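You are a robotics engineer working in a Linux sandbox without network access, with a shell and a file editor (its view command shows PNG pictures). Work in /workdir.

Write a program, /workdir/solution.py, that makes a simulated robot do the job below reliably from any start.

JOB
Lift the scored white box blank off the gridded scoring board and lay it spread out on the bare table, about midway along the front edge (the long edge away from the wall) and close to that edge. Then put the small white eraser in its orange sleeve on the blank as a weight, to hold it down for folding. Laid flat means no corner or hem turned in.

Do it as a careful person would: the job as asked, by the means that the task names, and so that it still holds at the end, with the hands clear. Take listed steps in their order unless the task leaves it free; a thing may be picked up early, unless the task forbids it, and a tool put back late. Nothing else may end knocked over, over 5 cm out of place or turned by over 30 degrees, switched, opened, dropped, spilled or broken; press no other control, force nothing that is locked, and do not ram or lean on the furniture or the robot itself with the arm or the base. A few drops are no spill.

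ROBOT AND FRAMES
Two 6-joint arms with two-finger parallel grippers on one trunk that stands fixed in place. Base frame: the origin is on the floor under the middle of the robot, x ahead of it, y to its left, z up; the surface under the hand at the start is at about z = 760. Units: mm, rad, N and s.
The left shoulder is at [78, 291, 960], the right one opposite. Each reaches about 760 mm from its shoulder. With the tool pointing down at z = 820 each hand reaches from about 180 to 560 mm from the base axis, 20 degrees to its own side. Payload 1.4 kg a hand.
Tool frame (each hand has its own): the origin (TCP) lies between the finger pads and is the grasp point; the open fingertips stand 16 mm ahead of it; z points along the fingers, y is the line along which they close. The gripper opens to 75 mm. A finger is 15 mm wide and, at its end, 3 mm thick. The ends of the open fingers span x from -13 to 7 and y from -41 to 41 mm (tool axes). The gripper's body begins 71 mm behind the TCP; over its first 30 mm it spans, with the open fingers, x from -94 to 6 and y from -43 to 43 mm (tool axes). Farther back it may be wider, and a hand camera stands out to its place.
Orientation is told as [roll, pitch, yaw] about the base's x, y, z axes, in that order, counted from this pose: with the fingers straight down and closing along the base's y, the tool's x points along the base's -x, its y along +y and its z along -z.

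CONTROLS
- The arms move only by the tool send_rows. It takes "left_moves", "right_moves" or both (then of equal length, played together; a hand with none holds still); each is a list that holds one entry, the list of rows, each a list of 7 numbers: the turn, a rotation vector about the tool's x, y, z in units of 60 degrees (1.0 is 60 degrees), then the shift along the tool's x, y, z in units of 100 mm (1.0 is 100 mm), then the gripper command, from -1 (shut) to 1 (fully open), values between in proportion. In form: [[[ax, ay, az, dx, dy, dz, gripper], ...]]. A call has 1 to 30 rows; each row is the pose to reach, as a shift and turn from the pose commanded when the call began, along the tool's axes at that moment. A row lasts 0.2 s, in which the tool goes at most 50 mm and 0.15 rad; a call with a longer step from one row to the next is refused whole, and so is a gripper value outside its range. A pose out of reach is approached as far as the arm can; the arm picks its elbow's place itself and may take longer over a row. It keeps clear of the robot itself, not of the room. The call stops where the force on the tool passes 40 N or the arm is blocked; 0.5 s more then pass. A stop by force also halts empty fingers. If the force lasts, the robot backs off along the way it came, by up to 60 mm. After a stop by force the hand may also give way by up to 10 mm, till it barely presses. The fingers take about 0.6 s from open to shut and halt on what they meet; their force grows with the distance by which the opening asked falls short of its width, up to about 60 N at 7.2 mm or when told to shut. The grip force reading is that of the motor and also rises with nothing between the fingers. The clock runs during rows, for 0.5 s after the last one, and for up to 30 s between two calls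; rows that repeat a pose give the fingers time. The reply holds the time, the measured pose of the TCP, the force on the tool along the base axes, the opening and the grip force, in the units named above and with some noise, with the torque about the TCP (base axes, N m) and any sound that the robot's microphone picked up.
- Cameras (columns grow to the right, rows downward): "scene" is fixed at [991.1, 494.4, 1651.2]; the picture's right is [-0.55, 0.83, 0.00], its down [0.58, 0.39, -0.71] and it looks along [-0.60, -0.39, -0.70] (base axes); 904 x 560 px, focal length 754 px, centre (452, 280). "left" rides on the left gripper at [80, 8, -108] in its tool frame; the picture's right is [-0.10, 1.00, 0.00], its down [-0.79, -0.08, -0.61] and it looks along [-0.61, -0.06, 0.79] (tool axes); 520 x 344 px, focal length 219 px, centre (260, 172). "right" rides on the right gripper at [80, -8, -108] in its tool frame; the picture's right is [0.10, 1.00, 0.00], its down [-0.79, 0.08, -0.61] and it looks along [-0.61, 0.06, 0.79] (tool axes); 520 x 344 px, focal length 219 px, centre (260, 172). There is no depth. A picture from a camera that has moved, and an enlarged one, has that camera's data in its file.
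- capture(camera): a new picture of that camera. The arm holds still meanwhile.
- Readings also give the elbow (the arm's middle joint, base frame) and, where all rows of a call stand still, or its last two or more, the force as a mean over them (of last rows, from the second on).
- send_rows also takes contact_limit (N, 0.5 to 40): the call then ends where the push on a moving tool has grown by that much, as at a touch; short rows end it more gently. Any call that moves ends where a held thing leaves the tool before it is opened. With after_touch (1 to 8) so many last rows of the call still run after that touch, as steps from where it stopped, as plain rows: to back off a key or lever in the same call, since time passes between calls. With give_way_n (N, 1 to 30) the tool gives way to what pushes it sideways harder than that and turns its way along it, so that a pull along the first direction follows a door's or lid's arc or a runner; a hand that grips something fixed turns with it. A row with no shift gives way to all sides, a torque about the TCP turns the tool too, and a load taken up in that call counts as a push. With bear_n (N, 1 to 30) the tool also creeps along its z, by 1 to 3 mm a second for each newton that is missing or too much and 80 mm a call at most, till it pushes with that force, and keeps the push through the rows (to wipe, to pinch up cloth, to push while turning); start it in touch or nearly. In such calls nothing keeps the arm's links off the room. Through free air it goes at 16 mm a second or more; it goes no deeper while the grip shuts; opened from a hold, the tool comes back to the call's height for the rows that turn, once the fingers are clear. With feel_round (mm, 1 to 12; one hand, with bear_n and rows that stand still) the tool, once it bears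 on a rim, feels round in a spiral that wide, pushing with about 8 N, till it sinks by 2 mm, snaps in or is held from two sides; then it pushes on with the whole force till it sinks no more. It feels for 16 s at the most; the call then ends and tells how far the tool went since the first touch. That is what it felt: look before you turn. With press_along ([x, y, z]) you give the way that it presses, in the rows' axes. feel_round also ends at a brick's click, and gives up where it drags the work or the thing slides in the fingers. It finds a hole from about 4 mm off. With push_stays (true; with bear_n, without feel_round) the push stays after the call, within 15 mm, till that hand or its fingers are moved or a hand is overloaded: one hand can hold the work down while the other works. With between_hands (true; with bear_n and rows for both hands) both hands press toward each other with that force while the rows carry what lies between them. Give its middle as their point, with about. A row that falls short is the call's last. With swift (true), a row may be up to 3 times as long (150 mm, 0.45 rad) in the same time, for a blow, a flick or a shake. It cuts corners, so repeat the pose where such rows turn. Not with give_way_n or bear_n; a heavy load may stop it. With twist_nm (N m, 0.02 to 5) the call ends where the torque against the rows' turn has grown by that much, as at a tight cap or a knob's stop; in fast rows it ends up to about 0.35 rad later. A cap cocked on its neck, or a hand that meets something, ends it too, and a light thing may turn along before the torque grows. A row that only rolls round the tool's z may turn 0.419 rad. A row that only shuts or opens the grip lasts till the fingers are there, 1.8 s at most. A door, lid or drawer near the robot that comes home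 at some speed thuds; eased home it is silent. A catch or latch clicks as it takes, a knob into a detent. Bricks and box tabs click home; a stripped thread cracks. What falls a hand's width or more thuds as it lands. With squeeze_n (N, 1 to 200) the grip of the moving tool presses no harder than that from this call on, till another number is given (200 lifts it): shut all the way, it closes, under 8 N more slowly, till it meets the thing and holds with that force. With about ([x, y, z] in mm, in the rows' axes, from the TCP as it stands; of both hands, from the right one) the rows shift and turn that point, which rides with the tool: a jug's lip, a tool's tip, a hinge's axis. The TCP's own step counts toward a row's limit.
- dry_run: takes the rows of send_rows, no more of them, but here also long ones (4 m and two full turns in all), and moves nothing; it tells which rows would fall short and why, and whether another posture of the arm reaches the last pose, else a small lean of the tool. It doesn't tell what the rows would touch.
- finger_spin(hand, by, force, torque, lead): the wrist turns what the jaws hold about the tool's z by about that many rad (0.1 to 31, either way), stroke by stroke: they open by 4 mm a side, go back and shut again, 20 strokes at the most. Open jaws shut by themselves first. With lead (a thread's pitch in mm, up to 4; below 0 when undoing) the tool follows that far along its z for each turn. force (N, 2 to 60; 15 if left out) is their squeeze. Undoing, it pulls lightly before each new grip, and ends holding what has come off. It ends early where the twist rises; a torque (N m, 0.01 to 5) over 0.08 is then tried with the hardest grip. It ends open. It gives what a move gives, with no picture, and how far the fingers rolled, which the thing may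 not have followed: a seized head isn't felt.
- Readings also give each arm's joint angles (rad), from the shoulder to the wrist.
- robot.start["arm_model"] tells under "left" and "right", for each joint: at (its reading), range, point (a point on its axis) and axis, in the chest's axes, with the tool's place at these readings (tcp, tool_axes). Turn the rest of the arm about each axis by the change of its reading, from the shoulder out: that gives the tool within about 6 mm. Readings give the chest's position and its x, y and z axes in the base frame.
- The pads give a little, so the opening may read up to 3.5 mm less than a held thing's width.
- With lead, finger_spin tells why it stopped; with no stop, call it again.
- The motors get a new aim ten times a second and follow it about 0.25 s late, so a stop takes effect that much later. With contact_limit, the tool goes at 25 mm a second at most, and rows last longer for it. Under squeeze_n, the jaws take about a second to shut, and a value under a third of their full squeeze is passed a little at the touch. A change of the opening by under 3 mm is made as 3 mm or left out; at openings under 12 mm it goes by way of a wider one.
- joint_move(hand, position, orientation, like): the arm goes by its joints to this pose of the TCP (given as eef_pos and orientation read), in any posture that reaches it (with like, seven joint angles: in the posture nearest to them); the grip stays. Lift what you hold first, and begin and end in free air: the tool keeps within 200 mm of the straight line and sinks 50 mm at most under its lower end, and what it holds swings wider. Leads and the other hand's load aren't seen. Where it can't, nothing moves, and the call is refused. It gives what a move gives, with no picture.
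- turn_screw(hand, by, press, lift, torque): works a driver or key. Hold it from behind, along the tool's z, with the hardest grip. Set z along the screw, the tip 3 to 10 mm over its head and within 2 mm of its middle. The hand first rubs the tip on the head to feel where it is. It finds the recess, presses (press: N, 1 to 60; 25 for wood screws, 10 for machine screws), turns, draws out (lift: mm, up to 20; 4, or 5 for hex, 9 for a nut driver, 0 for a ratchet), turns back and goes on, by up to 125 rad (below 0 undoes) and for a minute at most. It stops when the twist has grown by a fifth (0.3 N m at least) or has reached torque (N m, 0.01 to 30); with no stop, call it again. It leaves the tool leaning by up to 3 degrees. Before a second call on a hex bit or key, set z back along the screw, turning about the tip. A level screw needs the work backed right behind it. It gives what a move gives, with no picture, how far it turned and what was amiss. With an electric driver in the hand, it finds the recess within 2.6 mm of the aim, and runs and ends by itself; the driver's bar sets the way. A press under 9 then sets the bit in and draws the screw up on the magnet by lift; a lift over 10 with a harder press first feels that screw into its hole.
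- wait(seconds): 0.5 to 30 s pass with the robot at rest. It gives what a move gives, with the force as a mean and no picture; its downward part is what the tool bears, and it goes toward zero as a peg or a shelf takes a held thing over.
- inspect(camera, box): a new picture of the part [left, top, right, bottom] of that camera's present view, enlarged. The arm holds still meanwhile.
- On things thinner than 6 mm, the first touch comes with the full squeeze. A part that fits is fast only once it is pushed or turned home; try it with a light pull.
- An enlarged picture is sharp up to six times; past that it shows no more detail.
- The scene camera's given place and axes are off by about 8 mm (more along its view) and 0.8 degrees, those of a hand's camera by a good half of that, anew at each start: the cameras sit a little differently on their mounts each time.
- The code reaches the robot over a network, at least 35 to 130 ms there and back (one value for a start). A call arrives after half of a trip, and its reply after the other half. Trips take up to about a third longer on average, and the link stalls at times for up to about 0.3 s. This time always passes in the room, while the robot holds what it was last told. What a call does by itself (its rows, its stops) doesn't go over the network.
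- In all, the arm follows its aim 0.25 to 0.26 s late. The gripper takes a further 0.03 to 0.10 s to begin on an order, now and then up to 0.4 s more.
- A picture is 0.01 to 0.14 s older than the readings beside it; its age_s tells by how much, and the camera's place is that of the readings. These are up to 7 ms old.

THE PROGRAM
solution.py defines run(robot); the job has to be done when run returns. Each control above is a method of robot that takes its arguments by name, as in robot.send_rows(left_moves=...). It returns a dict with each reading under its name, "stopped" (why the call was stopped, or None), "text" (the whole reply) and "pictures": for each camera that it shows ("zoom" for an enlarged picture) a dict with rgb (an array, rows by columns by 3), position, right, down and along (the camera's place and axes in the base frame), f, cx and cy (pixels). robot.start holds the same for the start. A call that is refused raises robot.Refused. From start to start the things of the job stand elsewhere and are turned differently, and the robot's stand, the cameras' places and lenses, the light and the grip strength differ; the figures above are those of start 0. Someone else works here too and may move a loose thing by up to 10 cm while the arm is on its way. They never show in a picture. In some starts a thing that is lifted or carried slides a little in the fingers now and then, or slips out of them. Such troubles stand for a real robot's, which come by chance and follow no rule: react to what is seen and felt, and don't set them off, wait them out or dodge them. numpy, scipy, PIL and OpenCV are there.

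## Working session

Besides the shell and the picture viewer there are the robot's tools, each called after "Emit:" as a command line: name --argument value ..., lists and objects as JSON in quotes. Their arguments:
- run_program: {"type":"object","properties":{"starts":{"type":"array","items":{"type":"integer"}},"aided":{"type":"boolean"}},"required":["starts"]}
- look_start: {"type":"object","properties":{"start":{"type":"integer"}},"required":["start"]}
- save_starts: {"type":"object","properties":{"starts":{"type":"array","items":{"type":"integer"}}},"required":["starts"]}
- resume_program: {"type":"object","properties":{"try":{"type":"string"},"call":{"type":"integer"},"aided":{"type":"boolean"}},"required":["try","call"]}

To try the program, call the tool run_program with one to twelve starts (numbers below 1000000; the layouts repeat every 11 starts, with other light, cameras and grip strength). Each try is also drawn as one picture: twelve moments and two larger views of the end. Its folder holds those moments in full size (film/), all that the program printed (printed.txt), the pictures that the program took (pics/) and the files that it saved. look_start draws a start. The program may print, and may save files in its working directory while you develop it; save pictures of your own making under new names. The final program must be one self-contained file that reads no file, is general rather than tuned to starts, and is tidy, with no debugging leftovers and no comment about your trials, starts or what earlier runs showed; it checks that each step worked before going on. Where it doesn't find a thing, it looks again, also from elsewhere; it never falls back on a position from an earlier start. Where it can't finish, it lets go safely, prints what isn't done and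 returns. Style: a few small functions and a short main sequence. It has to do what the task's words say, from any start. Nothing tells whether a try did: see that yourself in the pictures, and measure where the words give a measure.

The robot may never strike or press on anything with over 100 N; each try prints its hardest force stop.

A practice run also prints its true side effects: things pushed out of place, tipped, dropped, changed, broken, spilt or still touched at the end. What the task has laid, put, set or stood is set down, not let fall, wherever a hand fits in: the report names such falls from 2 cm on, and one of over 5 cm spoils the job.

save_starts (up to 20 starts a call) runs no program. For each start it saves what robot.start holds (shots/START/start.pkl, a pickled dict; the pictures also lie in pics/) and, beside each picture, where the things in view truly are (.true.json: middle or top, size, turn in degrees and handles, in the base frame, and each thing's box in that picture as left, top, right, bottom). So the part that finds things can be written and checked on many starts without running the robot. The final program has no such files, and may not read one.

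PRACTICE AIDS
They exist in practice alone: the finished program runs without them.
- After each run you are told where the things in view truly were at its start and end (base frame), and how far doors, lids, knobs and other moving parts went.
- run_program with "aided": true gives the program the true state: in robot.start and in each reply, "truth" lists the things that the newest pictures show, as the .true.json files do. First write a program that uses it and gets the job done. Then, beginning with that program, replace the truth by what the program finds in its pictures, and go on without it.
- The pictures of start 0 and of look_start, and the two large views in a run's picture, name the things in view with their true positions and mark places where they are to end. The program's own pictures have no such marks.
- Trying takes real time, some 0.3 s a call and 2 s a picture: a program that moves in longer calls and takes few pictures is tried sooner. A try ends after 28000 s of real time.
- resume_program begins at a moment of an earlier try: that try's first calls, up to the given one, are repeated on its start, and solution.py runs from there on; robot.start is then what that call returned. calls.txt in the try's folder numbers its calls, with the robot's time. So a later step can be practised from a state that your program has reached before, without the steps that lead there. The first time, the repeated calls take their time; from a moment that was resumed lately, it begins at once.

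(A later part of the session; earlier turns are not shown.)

```bash
cd /workdir/dev && cat main.py
```

```text
"""Lift the box blank off the scoring board, lay it at the table's front edge and weight it with the eraser.

The blank is too thin to take off a flat top, so a fingertip first slides it part way over the
board's right rim, where the fingers can pinch it. Every step starts from a new look.
Lengths are in mm and angles in degrees, in the base frame.
"""
from collections import namedtuple
from contextlib import suppress
from itertools import product

import cv2
import numpy as np
from scipy.ndimage import gaussian_filter1d, map_coordinates
from scipy.optimize import least_squares
from scipy.spatial.transform import Rotation

TABLE_Z = 760.0
BOARD_Z = 779.0
BLANK = np.array([216.0, 120.0])
ERASER = np.array([62.0, 22.0, 12.0])
SLEEVE = 40.0       # length of the eraser's orange part
RIM = 6.0           # width of the board's dark border
TIP = 16.0          # the fingertips stand this far ahead of the TCP
MARGIN = 50.0       # table left free between the front edge and the blank
CARD = 0.6          # the fingers stay at least this far apart on the card
PLAY = 7.0          # way that the arm goes before a pressed fingertip follows
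TRAIL = 66.0        # mean radius of the blank's friction on what it lies on
REACH = 742.0       # level distance from the shoulder at which a fingertip can still press
STAND_X = 160.0     # front of the robot's own stand
GRIP_ALONG = 76.0   # the pinch lies this far from the blank's near corner, past its slit tab
GRIP_DEPTH = 24.0   # and this far in from its edge,
GRIP_SLANT = 32.0   # with the fingers at this angle to that edge,
OVERHANG = 38.0     # where the blank stands this far out over the rim
UP = np.array([0.0, 0.0, 1.0])
IN_VIEW = np.array([-70.0, 0.0, 240.0])  # a place in tool axes that the hand camera sees well

Found = namedtuple("Found", "middle yaw score")
Table = namedtuple("Table", "edge middle")


class NotDone(Exception):
    """The job cannot be finished."""


def heading(angle):
    return np.array([np.cos(np.radians(angle)), np.sin(np.radians(angle)), 0.0])


def turn(angle):
    return Rotation.from_euler("z", angle, degrees=True).as_matrix()


def wrap(angle, centre=0.0):
    """The direction of the same line that lies within 90 degrees of centre."""
    return (angle - centre + 90) % 180 - 90 + centre


def pointing(azimuth, dip, roll=0.0):
    """Tool axes for fingers along azimuth and dip; at roll 90 one finger lies over the other."""
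    z = heading(azimuth) * np.cos(np.radians(dip)) - UP * np.sin(np.radians(dip))
    y = heading(azimuth + 90)
    return np.c_[np.cross(y, z), y, z] @ turn(roll)


def on_blank(blank, along, across):
    """The point at these distances from the blank's middle."""
    return blank.middle + turn(blank.yaw) @ [along, across, 0]


def corners(blank):
    return np.array([on_blank(blank, *(BLANK / 2 * [i, j])) for i in (-1, 1) for j in (-1, 1)])


# ---------------------------------------------------------------- seeing

class View:
    """A picture with its camera."""

    def __init__(self, picture):
        self.rgb = np.ascontiguousarray(picture["rgb"])
        self.place = np.array(picture["position"], float)
        self.axes = Rotation.from_matrix(np.c_[picture["right"], picture["down"], picture["along"]]).as_matrix()
        self.focal = picture["f"]
        self.centre = np.array([picture["cx"], picture["cy"]]) - 0.5

    def rays(self, pixels):
        return np.c_[(pixels - self.centre) / self.focal, np.ones(len(pixels))] @ self.axes.T

    def pixels(self, points):
        local = (points - self.place) @ self.axes
        return self.centre + self.focal * local[..., :2] / np.maximum(local[..., 2:], 1e-3)

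    def correct(self, tilt, pivot):
        self.axes = tilt @ self.axes
        self.place = pivot + tilt @ (self.place - pivot)

    def plan(self, middle, half, res):
        """The colours of a level square round middle, indexed [x, y]; NaN where it is not seen."""
        steps = np.arange(-half, half + res / 2, res)
        grid = middle + steps[:, None, None] * heading(0) + steps[None, :, None] * heading(90)
        where = self.pixels(grid).astype(np.float32)
        return cv2.remap(self.rgb.astype(np.float32), where[..., 0], where[..., 1], cv2.INTER_LINEAR,
                         borderValue=(np.nan,) * 3)


def camera_tilt(views, guess):
    """The turn, near the guess, from the camera's read axes to its true ones: it squares the room's lines."""
    middles, spans = [], []
    for view in views:
        lines = cv2.createLineSegmentDetector().detect(cv2.cvtColor(view.rgb, cv2.COLOR_RGB2GRAY))[0]
        lines = np.zeros((0, 2, 2)) if lines is None else lines.reshape(-1, 2, 2)
        lines = lines[np.linalg.norm(lines[:, 0] - lines[:, 1], axis=1) > 12]
        a, b = view.rays(lines[:, 0]), view.rays(lines[:, 1])
        middles.append((a + b) / 2)
        spans.append((a - b) / 2 * view.focal)
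    middles, spans = np.vstack(middles), np.vstack(spans)
    if len(middles) < 20:
        return guess
    lengths, normals = np.linalg.norm(spans, axis=1), np.cross(middles, spans)
    likely = Rotation.from_matrix(guess).as_rotvec()

    def misses(vector):
        tilt = Rotation.from_rotvec(vector).as_matrix()
        aside = np.maximum((middles ** 2).sum(1) - (tilt @ middles.T) ** 2, 1e-3)
        return (np.abs(tilt @ normals.T) / np.sqrt(aside)).min(-2)

    def costs(vector, slack):
        return np.r_[np.sqrt(np.log1p((misses(vector) / (0.15 + slack * lengths)) ** 2)), (vector - likely) / 0.025]

    def polish(vector):
        for slack in (0.012, 0.004):
            fit = least_squares(costs, vector, args=(slack,))
            vector = fit.x
        return fit

    trials = np.radians(np.mgrid[-9:10:1.5, -9:10:1.5, -9:10:1.5].reshape(3, -1).T)
    trials = trials[np.linalg.norm(trials, axis=1) < np.radians(10.5)]
    votes = np.exp(-(misses(trials) / (0.3 + 0.02 * lengths)) ** 2) @ np.sqrt(lengths)
    best = min(map(polish, [likely, *trials[np.argsort(-votes)[:4]]]), key=lambda fit: fit.cost)
    return Rotation.from_rotvec(best.x).as_matrix()


def box_means(image, res):
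    """A function that gives, for each place, the image's mean over a box set off from that place."""
    size, pad = len(image), int(150 / res)
    sums = cv2.integral(np.pad(image, pad), sdepth=cv2.CV_32F)

    def mean(u0, u1, v0, v1):
        u0, u1, v0, v1 = (pad + int(np.floor(d / res + 1)) for d in (u0, u1, v0, v1))
        rows = sums[u1:u1 + size] - sums[u0:u0 + size]
        return (rows[:, v1:v1 + size] - rows[:, v0:v0 + size]) / ((u1 - u0) * (v1 - v0))
    return mean


def best_match(maps, res, yaws, rate):
    """Score, offset, yaw and scale of the best match; rate yields (scale, scores) for the turned maps."""
    size, best = len(maps[0]), (-np.inf,)
    middle = (size - 1) / 2
    for yaw in yaws:
        warp = cv2.getRotationMatrix2D((middle, middle), -yaw, 1)
        turned = [cv2.warpAffine(m.astype(np.float32), warp, (size, size), borderValue=np.nan) for m in maps]
        for scale, scores in rate(*turned):
            i, j = np.unravel_index(scores.argmax(), scores.shape)
            if scores[i, j] > best[0]:
                best = (scores[i, j], turn(yaw) @ [i - middle, j - middle, 0] * res, yaw, scale)
    return best


def card_maps(plan, res):
    """How much each place looks like warm white card rather than bluish grid, and how plain it is."""
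    seen = np.isfinite(plan[..., 0])
    rgb = np.nan_to_num(plan)
    rgb = cv2.GaussianBlur(rgb / max(np.percentile(rgb.min(2), 98), 60), (0, 0), 0.6)
    unruled = cv2.morphologyEx(rgb[..., 0], cv2.MORPH_OPEN, cv2.getStructuringElement(cv2.MORPH_ELLIPSE, (5, 5)))
    warmth = cv2.GaussianBlur(rgb[..., 0] - rgb[..., 2], (0, 0), 1.5 / res)
    white = rgb.min(2) > np.maximum(0.3, 0.7 * rgb.max(2))
    card = np.where(white, unruled + 1.5 * warmth, np.minimum(unruled, rgb.min(2)))
    card[cv2.erode(seen.astype(np.uint8), np.ones((3, 3))) == 0] = np.nan
    detail = np.abs(card - cv2.GaussianBlur(card, (9, 9), 2))
    return card, np.clip(1.4 - 100 * detail, 0, 1) * white


def fit_outline(card, res, pose):
    """Refine (x, y, yaw, scale) of the blank on the steepest falls of the card map round its outline."""
    outward = np.repeat([[1, 0], [-1, 0], [0, 1], [0, -1]], 12, axis=0)
    outline = (outward + np.tile(np.linspace(-0.85, 0.85, 12), 4)[:, None] * outward[:, ::-1]) * BLANK / 2

    def place(p):
        axes = turn(p[2])[:2, :2].T
        return p[:2] + p[3] * outline @ axes, outward @ axes

    for reach in (10, 6):
        points, normals = place(pose)
        steps = np.arange(-reach, reach + 0.1, 0.5)
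        samples = (points[:, None] + steps[:, None] * normals[:, None]) / res + (len(card) - 1) / 2
        profiles = map_coordinates(card, np.moveaxis(samples, 2, 0), order=1, cval=np.nan)
        falls = np.nan_to_num(-gaussian_filter1d(profiles, 2.5, order=1, mode="nearest"))
        clear = falls.max(1) > 0.003
        edges = points + steps[falls.argmax(1), None] * normals
        if clear.sum() >= 12:
            pose = least_squares(lambda p: ((edges - place(p)[0]) * place(p)[1]).sum(1)[clear], pose, loss="cauchy").x
    return pose


def find_blank(view, near, half=260, res=2.0):
    """The plain white rectangle of the blank's shape; its known size gives its distance."""
    def rate(card, plain):
        slopes = [(np.roll(card, -2, axis) - np.roll(card, 2, axis)) / 0.08 for axis in (0, 1)]
        sides = [box_means(np.nan_to_num(np.clip(sign * slope, 0, 1) + 0.4 * np.clip(-sign * slope, 0, 1), nan=0.3), res)
                 for slope in slopes for sign in (1, -1)]
        u, v = 0.4 * BLANK
        inside = box_means(np.nan_to_num(plain, nan=0.4), res)
        fault = 1 - (4 * inside(-u, u, -v, v) - inside(-u / 2, u / 2, -v / 2, v / 2)) / 3  # the middle may be covered
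        for scale in np.arange(0.85, 1.16, 0.03):
            a, b = scale * BLANK / 2
            outline = (sides[0](-a - 1, -a + 1, -v, v) + sides[1](a - 1, a + 1, -v, v)
                       + sides[2](-u, u, -b - 1, -b + 1) + sides[3](-u, u, b - 1, b + 1))
            yield scale, outline / 4 - fault

    maps = card_maps(view.plan(near, half, res), res)
    score, offset, yaw, scale = best_match(maps, res, range(0, 180, 3), rate)
    x, y, yaw, scale = fit_outline(maps[0], res, np.r_[offset[:2], yaw, scale])
    return Found(view.place + (near + [x, y, 0] - view.place) / scale, wrap(yaw), score)


def find_eraser(view, near, half, res):
    """The orange sleeve with the white end; near gives the height of its top."""
    def ramp(value, low, high):
        return np.clip((value - low) / (high - low), 0, 1)

    def rate(*maps):
        orange, white = (box_means(np.nan_to_num(m), res) for m in maps)
        end, side = ERASER[:2] / 2
        seam = SLEEVE - end
        fills, spills = [], []
        for mean, start, stop, beyond in ((orange, -end, seam, -end - 9), (white, seam, end, end + 1)):
            fills.append(mean(start, stop, -side, side))
            spills.append([mean(start, stop, side + 1, side + 9), mean(start, stop, -side - 9, -side - 1),
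                           mean(beyond, beyond + 8, -side, side)])
        fills, spills = np.array(fills), np.array(spills)
        yield 1, (fills.min(0) + fills.mean(0)) / 2 - 0.3 * spills.mean((0, 1)) - 0.6 * spills.max(1).prod(0)

    rgb = np.nan_to_num(view.plan(near, half, res)) + 4
    (red, green, blue), least = np.moveaxis(rgb, 2, 0), rgb.min(2)
    light = max(np.percentile(red, 99), 120)
    orange = ramp(red / light, 0.35, 0.5) * ramp(red / green, 1.2, 1.38) * ramp(red / blue, 1.3, 1.6)
    white = ramp(least / light, 0.25, 0.45) * ramp(least / rgb.max(2), 0.6, 0.72)
    score, offset, yaw, _ = best_match((orange, white), res, range(0, 360, 4), rate)
    return Found(near + offset, yaw, score)


def find_rim(view, blank, half=170):
    """The y of the board's right side: the first thin dark line to the right of the blank's middle."""
    grey = view.plan(blank.middle + [25, 0, 0], half, 1.0).mean(2)
    dark = (grey < 0.6 * np.minimum(np.roll(grey, -12, 1), np.roll(grey, 24, 1))).sum(0) > 35
    lines = np.flatnonzero(dark[24:half + 5]) + 24
    return blank.middle[1] + lines[-1] - half - RIM if len(lines) else None


def bare_wood(view, middle, half, res):
    """Where the plan shows the dark table top, and where it shows anything."""
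    red, green, _ = np.moveaxis(view.plan(middle, half, res) + 4, 2, 0)
    return (red > 1.45 * green) & (green < 0.28 * np.percentile(view.rgb[..., 1], 98)), np.isfinite(green)


def wood_share(view, blank):
    """How much of the square round the blank is bare table."""
    wood, seen = bare_wood(view, blank.middle, 130, 4.0)
    return wood.sum() / max(seen.sum(), 1)


def find_table_corner(view, side, half=500, res=4.0):
    """The x of the table's front edge and the y of its end on that side, or None."""
    middle = np.array([400, side * 750, TABLE_Z])
    wood, seen = (m[:, ::side] for m in bare_wood(view, middle, half, res))
    crossing = wood.sum(0) > 25
    share = wood[:, crossing].sum(1) / np.maximum(seen[:, crossing].sum(1), 1)
    rises = np.convolve(share, [1] * 6 + [-1] * 6, "same")
    first = np.argmax(rises > 0.6 * rises.max())
    front = first + np.argmax(rises[first:first + 8])
    along = np.flatnonzero(wood[front + 2:front + 50].mean(0) > 0.25)
    if rises.max() < 2.5 or not len(along) or not seen[front + 25, min(along[-1] + 8, len(seen) - 1)]:
        return None
    return middle[0] - half + (front - 0.5) * res, middle[1] + side * (along[-1] * res - half)


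# ---------------------------------------------------------------- moving

class Arm:
    """One arm. It trails its command, so the command (aim) is kept apart from the reading (at)."""

    def __init__(self, robot, name):
        self.robot, self.name = robot, name
        self.side = 1 if name == "left" else -1
        self.model = {key: np.array(value) for key, value in robot.start["arm_model"][name].items()}
        self.chest = np.array(robot.start["chest position"])
        self.shoulder = self.chest + self.model["point"][0]
        self.read(robot.start)
        self.aim, self.aim_axes, self.gap = self.at, self.axes, 75.0
        self.tilt = np.eye(3)

    def read(self, reply):
        self.at = np.array(reply[self.name + "_eef_pos"], float)
        self.axes = Rotation.from_euler("xyz", reply[self.name + "_orientation"]).as_matrix() @ pointing(0, 90)
        self.width = reply[self.name + "_grip_width"]
        return reply

    def pointing(self, azimuth, dip, roll):
        """The axes to command so that the fingers truly point this way, as far as the last look tells."""
        return self.tilt.T @ pointing(azimuth, dip, roll)

    def posture(self, point, axes):
        """Joint angles for the pose, with some room to spare in each joint; None if there are none."""
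        model, joints = self.model, [0, 1, 3, 4, 5, 6]

        def miss(angles):
            tcp, tool = model["tcp"], model["tool_axes"].T
< truncated lines 319-474 >
..., TABLE_Z + 10])
             for aside in (0, -150, 150) for back in (480, 350, 230, 110)]
    for spot in [expected] + sorted(spots, key=lambda s: np.linalg.norm(s - expected)):
        blank, view = look_for_blank(arm, spot)
        if blank and np.linalg.norm((blank.middle - spot)[:2]) > 70:
            closer = look_for_blank(arm, np.r_[blank.middle[:2], spot[2]])
            blank, view = closer if closer[0] else (blank, view)
        if blank:
            return blank, view
    raise NotDone("the blank was not found")


def look_for_eraser(arm, spot, half, res, least=0.62):
    eraser = max((find_eraser(view, spot, half, res) for view in arm.look(spot, 0.8 * half)), key=lambda e: e.score)
    return eraser if eraser.score > least else None


def locate_eraser(arms, table, expected):
    """The eraser and the arm on its side; looks where it is expected, then over the rest of the table."""
    spots = [np.array([table.edge + back, table.middle + aside, TABLE_Z + ERASER[2]])
             for aside in (280, 0, 520, -280) for back in (330, 120, 500)]
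    for spot in spots if expected is None else [expected] + spots:
        arm, other = arms if spot[1] > -130 else arms[::-1]
        other.park()
        eraser = go_to_view(arm, spot) and look_for_eraser(arm, spot, 260, 2.0)
        if eraser and eraser_grip(arm, eraser):
            return eraser, arm
    raise NotDone("the eraser was not found")


# ---------------------------------------------------------------- the blank

def blank_goal(table, yaw=90):
    near_side = max(table.edge + MARGIN, STAND_X + 30)
    middle = min(near_side + np.abs(heading(yaw)[:2]) @ BLANK / 2, table.edge + 120)
    return Found(np.array([middle, table.middle, TABLE_Z]), yaw, 1.0)


def lies_in_place(blank, table, slack):
    gaps = corners(blank)[:, 0] - table.edge
    return (24 - slack < gaps.min() < 80 + slack and gaps.max() < 222 + slack
            and abs(blank.middle[1] - table.middle) < 50 + slack)


def grip_edge(blank):
    """The place on the blank's right edge where it is to be pinched."""
    return on_blank(blank, GRIP_ALONG - BLANK[0] / 2, -BLANK[1] / 2)


def trailed_yaw(yaw, place, leg, steps=8):
    """The blank's yaw after its point at place is drawn along the leg: it follows like a trailer."""
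    for _ in range(steps):
        x, y, _ = place[0] * heading(yaw) + place[1] * heading(yaw + 90)
        yaw += np.degrees((x * leg[1] - y * leg[0]) / (x * x + y * y + TRAIL ** 2)) / steps
    return yaw


def strokes(blank, goal, free):
    """Ways for a fingertip, as points and the blank's yaws there; first the simplest that turns it well."""
    detours = [size * heading(angle) for size in (30, 60) for angle in range(0, 360, 45)]
    places = [*product(range(-72, 73, 12), range(-40, 41, 16)), *product((-94, -84, 84, 94), (-16, 0, 16))]
    rated = []
    for place, detour in product(places, [np.zeros(3)] + detours):
        start, end = on_blank(blank, *place), on_blank(goal, *place)
        points = np.array([start, (start + end) / 2 + detour, end])
        points[:, 2] = start[2]
        if free(points):
            midway = trailed_yaw(blank.yaw, place, points[1] - start)
            miss = trailed_yaw(midway, place, end - points[1]) - goal.yaw
            cost = max(abs(miss), 5) + 0.25 * np.linalg.norm(detour) + 0.05 * np.linalg.norm(place)
            rated.append((cost, points, np.array([blank.yaw, midway - miss / 2, goal.yaw])))
    return [stroke for _, *stroke in sorted(rated, key=lambda entry: entry[0])]


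def slide(arm, blank, goal, free, poses):
    """Press the shut fingertips on the blank and draw it to the goal; gives the height felt under them."""
    for (points, yaws), (azimuth, dip, roll) in product(strokes(blank, goal, free)[:300], poses):
        tools = [arm.pointing(azimuth + twist, dip, roll) for twist in yaws - (yaws[0] + yaws[2]) / 2]
        tcps = [point - TIP * axes[:, 2] for point, axes in zip(points, tools)]
        if all(map(arm.posture, tcps, tools)):
            break
    else:
        raise NotDone("the blank lies out of reach")
    arm.move(tcps[0] + 80 * UP, tools[0], gap=0, hold=3)
    arm.settle(tcps[0] + 28 * UP)
    arm.touch_down(push=14)
    level, offset = arm.at[2] + TIP * tools[0][2, 2], arm.at - tcps[0]
    for leg, tcp, axes in zip(np.diff(points, axis=0), tcps[1:], tools[1:]):
        finish = tcp + offset + PLAY * leg / max(np.linalg.norm(leg), PLAY)
        arm.shift((finish - arm.at) * [1, 1, 0], axes=axes, step=6)
    arm.shift(np.clip(finish - arm.at, -15, 15) * [1, 1, 0], step=5)
    arm.shift(70 * UP)
    return level


def overhanging(blank, rim, home):
    """Where to slide the blank on the board: out over the rim for the pinch, but not so far that it tips."""
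    yaw = np.clip(np.clip(blank.yaw, 12, 24), blank.yaw - 35, blank.yaw + 35)
    goal = Found(np.r_[np.clip(blank.middle[0], home[0] - 10, home[0] + 10), 0, blank.middle[2]], yaw, 1.0)
    goal.middle[1] = max(rim - OVERHANG - grip_edge(goal)[1], rim + RIM + 18)
    return goal


def slide_on_board(arm, blank, goal, rim):
    def free(points):
        in_reach = np.linalg.norm((points - arm.shoulder)[:, :2], axis=1).max() < REACH
        return in_reach and points[1:, 1].min() > rim + 18 and points[0, 1] > min(rim + 18, blank.middle[1] + 30)

    return slide(arm, blank, goal, free, [(45, 32, 90), (30, 32, 90)])


def slide_on_table(arm, blank, view, table):
    """Slide the blank to its place, pressing beside the eraser if that lies on it; gives that place."""
    def free(points):
        clear = eraser.score < 0.55 or np.linalg.norm(points[0] - eraser.middle) > 58
        return clear and points[:, 0].min() > max(table.edge + 25, STAND_X + 55)

    blank = blank._replace(yaw=wrap(blank.yaw, 90))
    goal = blank_goal(table, np.clip(90, blank.yaw - 60, blank.yaw + 60))
    eraser = find_eraser(view, blank.middle + ERASER[2] * UP, 130, 1.5)
    slide(arm, blank, goal, free, [(80, 88, 0), (45, 70, 0), (60, 55, 90), (50, 40, 90)])
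    return goal.middle


def pinch_blank(arm, blank, rim, level, gap=26.0):
    """Run the lower finger in under the overhang and shut; gives the fingers' azimuth."""
    tip = grip_edge(blank) + GRIP_DEPTH * heading(blank.yaw + 90)
    tip[1:] = min(tip[1], rim - 12), level - 11

    def pose(azimuth, dip):
        axes = arm.pointing(azimuth, dip, 90)
        return tip - TIP * axes[:, 2] + gap / 2 * axes[:, 1], axes

    azimuth = next((a for a in blank.yaw + np.arange(GRIP_SLANT, 5, -4) if arm.posture(*pose(a, 32))), None)
    if azimuth is None:
        raise NotDone("the blank's edge is out of reach")
    tcp, axes = pose(azimuth, 32)
    slant = heading(azimuth - blank.yaw)
    run_up = min((GRIP_DEPTH + 20) / slant[1], (GRIP_ALONG + 14) / slant[0]) * heading(azimuth)
    arm.move(tcp - run_up + 45 * UP, axes, gap)
    arm.settle(tcp - run_up, step=12)
    arm.creep(tcp)
    tcp, axes = pose(azimuth, 22)  # flatter and higher, so that shutting does not crease the card
    arm.settle(tcp + 18 * UP, axes, step=5)
    arm.shift(0, gap=0, hold=3)
    return azimuth


def carry_blank(arm, blank, azimuth, table):
    """Lift the pinched blank clear and lower it along the front edge, its hanging end first."""
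    held = blank.middle + 30 * heading(azimuth) - arm.at  # the finger has pushed it on a little
    for swing in min(93 - blank.yaw, 125 - azimuth) - np.arange(0, 40, 3):
        end = blank_goal(table, blank.yaw + swing).middle - turn(swing) @ held * [1, 1, 0]
        lead, axes = end + 50 * heading(blank.yaw + swing), arm.pointing(azimuth + swing, 28, 90)
        if arm.posture(lead + 160 * UP, axes) and arm.posture(end + 40 * UP - 65 * heading(azimuth + swing), axes):
            break
    path = [(arm.aim + 60 * UP, None, 10),
            (arm.aim + [-40, 10, 160], None, 15),
            (lead + [90, -20, 190], arm.pointing(azimuth + swing / 2, 25, 90), 22),
            (lead + 160 * UP, axes, 18),
            (end + 35 * UP, None, 10)]
    for point, pose, step in path:
        if arm.width < CARD or not arm.move(point, pose, step=step):
            break


def release_blank(arm):
    """Open, set the card's edge down and draw the fingers out; gives where the blank should be."""
    ahead = heading(np.degrees(np.arctan2(arm.axes[1, 2], arm.axes[0, 2])))
    spot = np.r_[(arm.at + 70 * ahead + 25 * np.cross(UP, ahead))[:2], TABLE_Z + 10]
    if arm.width >= CARD:
        arm.move(np.r_[arm.aim[:2], min(arm.aim[2], TABLE_Z + 60)], step=10)
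        arm.shift(0, gap=24, hold=2)
        arm.touch_down(push=5)
        arm.shift(12 * UP)
    if arm.at[2] < BOARD_Z + 60:
        arm.shift(10 * UP - 65 * ahead, gap=24, step=8)
        arm.shift(100 * UP, axes=turn(-20) @ arm.aim_axes, step=20)
    return spot


def place_blank(arm, table, expected, slack=0):
    """Bring the blank from wherever it lies to its place; gives it with the view that shows it there."""
    home, level, misses = None, None, 0
    for _ in range(14):
        blank, view = locate_blank(arm, table, expected)
        if lies_in_place(blank, table, slack):
            return blank, view
        home = blank.middle if home is None else home
        rim = None if wood_share(view, blank) > 0.2 else find_rim(view, blank)
        if rim is None:
            expected = slide_on_table(arm, blank, view, table)
            continue
        goal = overhanging(blank, rim, home)
        if level is None or np.linalg.norm(goal.middle - blank.middle) > 11 or abs(goal.yaw - blank.yaw) > 10:
            level = slide_on_board(arm, blank, goal, rim)
            expected = np.r_[goal.middle[:2], BOARD_Z]
        else:
            azimuth = pinch_blank(arm, blank, rim, level + (0, -3, 3)[misses % 3])
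            misses += arm.width < CARD
            carry_blank(arm, blank, azimuth, table)
            expected = release_blank(arm)
    raise NotDone("the blank would not come to lie at the front edge")


# ---------------------------------------------------------------- the eraser

def eraser_grip(arm, eraser):
    """Azimuth and dip, as upright and square as reach allows, to take the eraser by its long sides; or None."""
    along = wrap(eraser.yaw, 20 * arm.side if eraser.middle[0] > 380 else -30 * arm.side)
    poses = product((90, 80, 70, 60, 52), (0, -15, 15, -30, 30))
    for dip, skew in sorted(poses, key=lambda pose: 1.5 * abs(pose[1]) - pose[0]):
        for azimuth in (along + skew, along + skew - 180 * np.sign(along)):
            axes = pointing(azimuth, dip)
            if all(arm.posture(eraser.middle + rise, axes) for rise in (0, 40 * UP - 40 * axes[:, 2])):
                return azimuth, dip
    return None


def hover_over_eraser(arm, eraser):
    """Close in until two looks agree; gives the eraser and the hand's azimuth and dip, or None."""
    for _ in range(4):
        grip = eraser and eraser_grip(arm, eraser)
        if not grip:
            break
        axes = pointing(*grip)
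        point = eraser.middle + 40 * UP - 40 * axes[:, 2]
        if Rotation.from_matrix(arm.axes.T @ axes).magnitude() > 0.7:
            arm.travel(point + 50 * UP, axes)
        arm.move(point, axes, gap=56, step=25)
        before, eraser = eraser, look_for_eraser(arm, eraser.middle, 130, 1.5)
        if eraser and np.linalg.norm(eraser.middle - before.middle) < 15 and abs(wrap(eraser.yaw - before.yaw)) < 10:
            return eraser, grip
    return None, None


def take_eraser(arm, eraser):
    """Straddle the eraser, feel for the table and grip; gives the hand's azimuth and dip, or None at a miss."""
    eraser, grip = hover_over_eraser(arm, eraser)
    for _ in range(3):
        if not eraser or abs(wrap(eraser.yaw - grip[0])) > 40:
            break
        ahead = pointing(*grip)[:, 2]
        arm.settle(eraser.middle + 24 * UP - 10 * ahead, step=15)
        arm.touch_down(push=8)
        top = arm.at + TIP * ahead + (ERASER[2] - 2) * UP
        arm.ease_off(2.5)
        eraser = look_for_eraser(arm, top, 70, 1.0, least=0.35)  # it lies in the hand's shadow
        miss = eraser and np.abs(turn(-grip[0]) @ (eraser.middle - arm.at - 10 * ahead))
        if eraser and miss[0] < 13 and miss[1] < 8 and abs(wrap(eraser.yaw - grip[0])) < 40:
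            arm.shift(0, gap=0, hold=5, squeeze_n=30)
            if 8 < arm.width < 32:
                return grip
            arm.shift(0, gap=56, hold=4)
            eraser = None
        arm.shift(40 * UP)
    return None


def put_eraser(arm, azimuth, dip, table, blank):
    """Carry the eraser low over the bare strip and set it on the blank; tells whether it was held to the end."""
    height = arm.at[2] + 38
    goal = np.r_[blank.middle[:2], height - 8]
    final = next((a for a in -arm.side * np.array([90, 70, 45, 20]) if arm.posture(goal, pointing(a, dip))), 0)
    axes = pointing(final, dip)
    path = [(np.r_[arm.aim[:2], height], None),
            (np.r_[min(arm.aim[0], table.edge + 150), arm.aim[1], height], pointing((azimuth + final) / 2, dip)),
            (goal - 10 * axes[:, 2] * [1, 1, 0], axes)]
    held = all(arm.move(point, pose, step=20) and arm.width > 8 for point, pose in path)
    if arm.width > 8:
        arm.touch_down(push=7)
        arm.ease_off(3.5)  # fingers that open while they press would drag the blank
    held = held and arm.width > 8
    arm.shift(0, gap=40, hold=4)
    arm.shift(60 * UP, step=12)
    return held


def weighs_down(eraser, blank):
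    along, across, _ = np.abs(turn(-blank.yaw) @ (eraser.middle - blank.middle))
    return eraser.score > 0.55 and along < 45 and across < 28


def place_eraser(arms, table, blank):
    """Set the eraser on the blank, until a look shows both in their places."""
    expected = None
    for _ in range(7):
        eraser, arm = locate_eraser(arms, table, expected)
        grip = take_eraser(arm, eraser)
        set_down = grip and put_eraser(arm, *grip, table, blank)
        expected = np.r_[arm.at[:2], TABLE_Z + ERASER[2]]
        if set_down:
            arms[0].park()
            blank, view = place_blank(arms[1], table, blank_goal(table).middle, slack=12)
            if weighs_down(find_eraser(view, blank.middle + ERASER[2] * UP, 130, 1.5), blank):
                return
    raise NotDone("the eraser would not come to rest on the blank")


def run(robot):
    left, right = arms = Arm(robot, "left"), Arm(robot, "right")
    missing = "the blank is not laid out and the eraser is not on it"
    try:
        table = survey_table(left, right)
        blank, _ = place_blank(right, table, np.array([table.edge + 480, table.middle, BOARD_Z]))
        missing = "the blank is laid out, but the eraser is not known to lie on it"
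        place_eraser(arms, table, blank)
        print("Done: the blank lies at the front edge with the eraser on it.")
    except (NotDone, robot.Refused) as reason:
        print("Not done: %s (%s)." % (missing, reason))
    for arm in arms:
        arm.let_go()
        arm.park()
```

```bash
cd /workdir/dev && cat debug.py; cat lg.sh; ./lg.sh 016 23; ls ../runs | tail -30
```

```text
# ---- dev only
import pickle as _pk, functools as _ft, traceback as _tb
np.set_printoptions(precision=0,suppress=True,linewidth=200)
_LOG=open('log.txt','w');_T={};_V=[];_N=[0]
def _p(*a): print(*a,file=_LOG,flush=True)
def _fmt(x):
    if isinstance(x,Found): return f'F({_fmt(x.middle)},{x.yaw:.0f},{x.score:.2f})'
    if isinstance(x,(tuple,list)): return '('+','.join(_fmt(i) for i in x)+')'
    if isinstance(x,np.ndarray): return str(x.round().astype(int).tolist()).replace(' ','')
    if isinstance(x,(float,np.floating)): return f'{x:.1f}'
    if isinstance(x,(View,Arm)): return type(x).__name__[0]
    return str(x)
def _tr(w):
    s='';b=_T.get('white box blank');e=_T.get('eraser')
    if b and 'b' in w:
        c=np.array(b['own_corners']);d=c[2]-c[1]+c[3]-c[0]
        s+=f" B{np.array(b['centre']).astype(int).tolist()} {np.degrees(np.arctan2(d[1],d[0])):.0f} z{c[:,2].astype(int).tolist()}"
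    if e and 'e' in w: s+=f" E{np.array(e['centre']).astype(int).tolist()} {e['yaw']:.0f}"
    return s
class _Robot:
    def __init__(s,r): s._r=r;s.start=r.start;s.Refused=r.Refused;s._note(r.start)
    def _note(s,x):
        for t in x.get('truth') or []: _T[t['name']]=t
    def __getattr__(s,n):
        def f(**k):
            try: x=getattr(s._r,n)(**k)
            except s.Refused as e: _p('  REFUSED',n,k if n!='send_rows' else '',e);raise
            s._note(x);_N[0]+=1
            if x.get('stopped'): _p('  STOP call',_N[0],x['stopped'])
            if n=='send_rows' and ('short' in x['text'] or 'reach' in x['text']): _p('  TEXT',_N[0],[l for l in x['text'].split('\n') if 'short' in l or 'reach' in l])
            for w in('thud','click','crack'):
                if w in x['text']: _p('  SOUND call',_N[0],w)
            return x
        return f
def _wrap(f,show_truth=False):
    @_ft.wraps(f)
    def g(*a,**k):
        r=f(*a,**k);arm=a[0] if a and isinstance(a[0],Arm) else None
        _p(_N[0],f.__name__,_fmt(r),f'@{_fmt(arm.at)} lag{_fmt(arm.at-arm.aim)} w{arm.width}' if arm else '',_tr(f.__name__[9]) if show_truth else '')
        return r
    return g
for _n in 'survey_table find_rim slide pinch_blank carry_blank take_eraser put_eraser'.split():
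    if _n in globals(): globals()[_n]=_wrap(globals()[_n])
for _n in 'look_for_blank look_for_eraser'.split(): globals()[_n]=_wrap(globals()[_n],True)
_look=Arm.look
def _look2(s,target,half):
    v=_look(s,target,half)
    _V.append(dict(n=_N[0],hand=s.name,target=target,views=[dict(x.__dict__) for x in v],at=s.at,tilt=s.tilt,truth=dict(_T)))
    print('t'+str(np.degrees(Rotation.from_matrix(s.tilt).as_rotvec()).round().astype(int).tolist()).replace(' ',''),end=' ',file=_LOG)
    return v
Arm.look=_look2
_run=run
def run(robot):
    try: _run(_Robot(robot))
    except Exception: _p(_tb.format_exc());raise
    finally: _pk.dump(_V,open('views.pkl','wb'))
_creep=Arm.creep
def _creep2(s,point,**k):
    zs=[];sh=s.shift
    def shift(*a,**kw):
        r=sh(*a,**kw);zs.append(int(round(s.at[2]-point[2])));return r
    s.shift=shift
    try:_creep(s,point,**k)
    finally: del s.shift
    _p('  creep dz',zs,'miss',_fmt(s.at-point))
Arm.creep=_creep2
#!/bin/bash
# lg.sh RUN [starts]: short logs
r=$1;shift
for d in /workdir/runs/${r}_start*; do s=${d##*start}; if [ $# -eq 0 ] || [[ " $* " == *" $s "* ]]; then echo "== $s"; grep -v -e find_rim $d/log.txt | sed 's/look_for_//; s/lag\[[^]]*\] //; s/hand out of reach, approached as far as the arm can//; s/, /,/g; s/,V)//; s/ z\[7[67][0-9],7[67][0-9],7[67][0-9],7[67][0-9]\]//' | cut -c1-150; fi; done
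== 23
t[-3,3,0] t[2,2,2] 9 survey_table (232.0,2.0) @[301,402,982] w74.9 
t[-2,1,1] 15 blank (F([717,36,787],14,0.94) @[562,-58,980] w0.0  B[720,32,779] 14
31 slide 793.8 @[703,-46,839] w0.0 
t[-2,1,1] 36 blank (F([720,-26,787],14,0.96) @[568,-80,962] w0.0  B[721,-27,779] 15
  creep dz [3,-2,1,-1,-1,0,0,1,-1,0,0] miss [0,-1,0]
53 pinch_blank 46.3 @[692,-76,821] w1.3 
  DROP 2.27 [613,-60,971]  B[639,-2,904] 11 z[943,977,865,811]
  FELL  B[623,-15,780] 12 z[782,781,779,779]
61 carry_blank None @[598,-76,981] w0.0 
t[-2,1,1] 65 blank (F([626,-10,783],12,0.93) @[468,-64,956] w0.0  B[623,-15,780] 12 z[782,781,779,779]
81 slide 789.2 @[322,0,846] w0.0 
t[-1,1,2] 86 blank (F([344,-7,762],34,0.93) @[351,-90,993] w74.9  B[343,-12,760] 33
  TEXT 87 ['right : row 6 (row 6: joint 4 at its end (1 is at the shoulder); short by 12.0 mm and 0.035 rad)']
105 slide 762.2 @[334,103,824] w0.0 
  TEXT 106 ['right : row 2 (row 2: joint 4 at its end (1 is at the shoulder); short by 27.0 mm and 0.0 rad)']
t[-1,1,2] 111 blank (F([330,4,762],85,0.93) @[343,-89,994] w74.6  B[328,-1,760] 85
010_start23
010_start25
010_start26
010_start27
011_start30
011_start31
011_start32
011_start33
011_start34
011_start35
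011_start36
011_start39
012_start30
013_start30
013_start35
013_start37
013_start38
013_start39
013_start40
014_start40
015_start39
015_start40
015_start41
015_start42
015_start43
016_start23
016_start26
016_start28
016_start44
016_start46
```

```bash
cd /workdir/dev && sed -n 312,480p main.py
```

```text
    def posture(self, point, axes):
        """Joint angles for the pose, with some room to spare in each joint; None if there are none."""
        model, joints = self.model, [0, 1, 3, 4, 5, 6]

        def miss(angles):
            tcp, tool = model["tcp"], model["tool_axes"].T
            for joint, angle in zip(joints[::-1], angles[::-1]):
                swing = Rotation.from_rotvec(model["axis"][joint] * (angle - model["at"][joint])).as_matrix()
                tcp, tool = model["point"][joint] + swing @ (tcp - model["point"][joint]), swing @ tool
            return np.r_[tcp + self.chest - point, 200 * Rotation.from_matrix(tool @ axes.T).as_rotvec()]

        low, high = (model["range"][joints] + [0.06, -0.06]).T
        low[2] = 0.55  # keeps the elbow bent
        fit = least_squares(miss, np.clip(model["at"][joints], low + 0.01, high - 0.01), bounds=(low, high))
        return np.insert(fit.x, 2, 0).tolist() if fit.cost < 1 else None

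    def move(self, point, axes=None, gap=None, step=35, hold=0, **options):
        """Go straight to the pose; tells whether the move ran to its end."""
        point = np.array(point, float)
        axes = self.aim_axes if axes is None else axes
        self.gap = self.gap if gap is None else gap
        shift = self.aim_axes.T @ (point - self.aim)
        swing = Rotation.from_matrix(self.aim_axes.T @ axes).as_rotvec()
        count = int(np.clip(np.ceil(max(np.linalg.norm(shift) / step, np.linalg.norm(swing) / 0.12)), 1, 30 - hold))
        rows = [[*(swing * part * 3 / np.pi).tolist(), *(shift * part / 100).tolist(), self.gap / 37.5 - 1]
                for part in np.minimum(np.arange(1, count + hold + 1) / count, 1)]
        reply = self.read(self.robot.send_rows(**{self.name + "_moves": [rows]}, **options))
        ended = not reply["stopped"] and "out of reach" not in reply["text"]
        self.aim, self.aim_axes = (point, axes) if ended else (self.at, self.axes)
        return ended

    def shift(self, by, **options):
        return self.move(self.aim + by, **options)

    def settle(self, point, axes=None, **options):
        """Move, then make up for the lag until the reading is at the point."""
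        self.move(point + np.clip(self.aim - self.at, -8, 8), axes, **options)
        for _ in range(3):
            if np.linalg.norm(point - self.at) > 2:
                self.shift(np.clip(point - self.at, -10, 10))

    def creep(self, point, step=8):
        """Go in short calls, each making up for the lag, so that the reading keeps to the straight line."""
        count = int(np.ceil(np.linalg.norm(point - self.at) / step))
        for place in np.linspace(self.at, point, count + 1)[1:]:
            self.shift(np.clip(place - self.at, -15, 15))

    def touch_down(self, depth=70, push=12):
        """Sink until the reading stays behind the command by push mm more than it does in free air."""
        self.shift(-6 * UP, step=4)
        free, floor = np.clip(self.at[2] - self.aim[2], 4, 10), self.at[2] - depth
        while self.at[2] - self.aim[2] < free + push:
            if self.at[2] < floor:
                raise NotDone("the %s hand found nothing to stand on" % self.name)
            self.shift(-5 * UP, step=4)

    def ease_off(self, by):
        """Raise the command until the hand has truly risen by so much."""
        level = self.at[2]
        self.shift(UP * max(self.at[2] - self.aim[2], 0))
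        for _ in range(10):
            if self.at[2] < level + by:
                self.shift(3 * UP)

    def rest(self):
        """Wait until the arm has stopped swinging."""
        for _ in range(5):
            before = self.at
            self.read(self.robot.wait(seconds=0.8))
            if np.linalg.norm(self.at - before) < 0.6:
                break

    def look(self, target, half):
        """A wide picture and one enlarged round the target, with the camera's true axes."""
        self.rest()
        views = [View(self.robot.capture(camera=self.name)["pictures"][self.name])]
        views[0].correct(self.tilt, self.at)
        ring = views[0].pixels(np.array([target + half * heading(angle) for angle in range(0, 360, 45)]))
        views[0].correct(self.tilt.T, self.at)
        size = np.array(views[0].rgb.shape[1::-1])
        first = np.clip(ring.min(0), 0, size - 90)
        box = np.r_[first, np.clip(ring.max(0), first + 90, size)].astype(int).tolist()
        views.append(View(self.robot.inspect(camera=self.name, box=box)["pictures"]["zoom"]))
        self.tilt = camera_tilt(views, self.tilt)
        for view in views:
            view.correct(self.tilt, self.at)
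        return views

    def travel(self, point, axes, gap=None):
        """Rise, then go by the joints to a pose in free air; tells whether the arm could."""
        like = self.posture(point, axes)
        if like is None:
            return False
        if self.at[2] < 880 or gap not in (None, self.gap):
            self.shift(UP * np.clip(900 - self.at[2], 0, 100), gap=gap, hold=3)
        orientation = Rotation.from_matrix(axes @ pointing(0, 90).T).as_euler("xyz")
        try:
            reply = self.robot.joint_move(hand=self.name, position=np.array(point, float).tolist(),
                                          orientation=orientation.tolist(), like=like)
        except self.robot.Refused:
            return False
        self.read(reply)
        self.aim, self.aim_axes = (self.at, self.axes) if reply["stopped"] else (np.array(point, float), axes)
        self.tilt = np.eye(3)
        return True

    def let_go(self):
        """Set down and release whatever the fingers still hold."""
        if self.gap == 0 and self.width >= CARD:
            with suppress(NotDone):
                self.touch_down(depth=self.at[2] - TABLE_Z, push=6)
            self.shift(8 * UP, gap=self.width + 20, hold=4)
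            self.shift(-60 * self.axes[:, 2], step=12)

    def park(self):
        place = np.array([300, self.side * 400, 980])
        if np.linalg.norm(self.at - place) > 30:
            self.travel(place, pointing(0, 85))


# ---------------------------------------------------------------- looking round

def survey_table(left, right):
    """The front edge's x and the y midway between the table's ends."""
    found = []
    for arm in (left, right):
        for out, dip in ((540, 58), (600, 45), (400, 70)):
            arm.travel([300, arm.side * out, 1060], pointing(arm.side * 80, dip))
            corner = find_table_corner(arm.look(np.array([350, arm.side * 850, TABLE_Z]), 300)[0], arm.side)
            if corner:
                break
        else:
            raise NotDone("the table's %s end was not found" % arm.name)
        found.append(corner)
    left.park()
    return Table(*np.mean(found, axis=0))


def go_to_view(arm, spot):
    """Bring the hand's camera over the spot, clear of the robot; tells whether the arm could."""
    for azimuth, dip in ((0, 85), (90, 85), (60, 75), (20, 70), (20, 55)):
        axes = pointing(-arm.side * azimuth, dip)
        point = spot - axes @ IN_VIEW
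        if point[0] > 210 + 90 * heading(azimuth)[0] and arm.travel(point, axes, gap=75):
            return True
    return False


def look_for_blank(arm, spot):
    """The blank near the spot and the view that shows it best; (None, None) if it is not there."""
    sideways = pointing(45, 30, 90)  # as for the pinch, so that the arm's errors are alike
    if spot[0] > 540 and arm.travel(spot - sideways @ [-64, -90, 224], sideways, gap=0) or go_to_view(arm, spot):
        sights = [(find_blank(view, spot), view) for view in arm.look(spot, 170)]
        blank, view = max(sights, key=lambda sight: sight[0].score)
        if blank.score > (0.58 if wood_share(view, blank) > 0.37 else 0.72):
            return blank, view
    return None, None


def locate_blank(arm, table, expected):
    """Look where the blank is expected, then over the rest of the table."""
    spots = [np.array([table.edge + back, table.middle + aside, TABLE_Z + 10])
             for aside in (0, -150, 150) for back in (480, 350, 230, 110)]
    for spot in [expected] + sorted(spots, key=lambda s: np.linalg.norm(s - expected)):
        blank, view = look_for_blank(arm, spot)
        if blank and np.linalg.norm((blank.middle - spot)[:2]) > 70:
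            closer = look_for_blank(arm, np.r_[blank.middle[:2], spot[2]])
            blank, view = closer if closer[0] else (blank, view)
        if blank:
```

```bash
cd /workdir/dev && cp main.py ../solution.py && python -m pyflakes ../solution.py 2>&1 | head; awk 'length>120' ../solution.py; wc ../solution.py
```

```text
python3.13: No module named pyflakes
        sides = [box_means(np.nan_to_num(np.clip(sign * slope, 0, 1) + 0.4 * np.clip(-sign * slope, 0, 1), nan=0.3), res)
  785  4965 37681 ../solution.py
```

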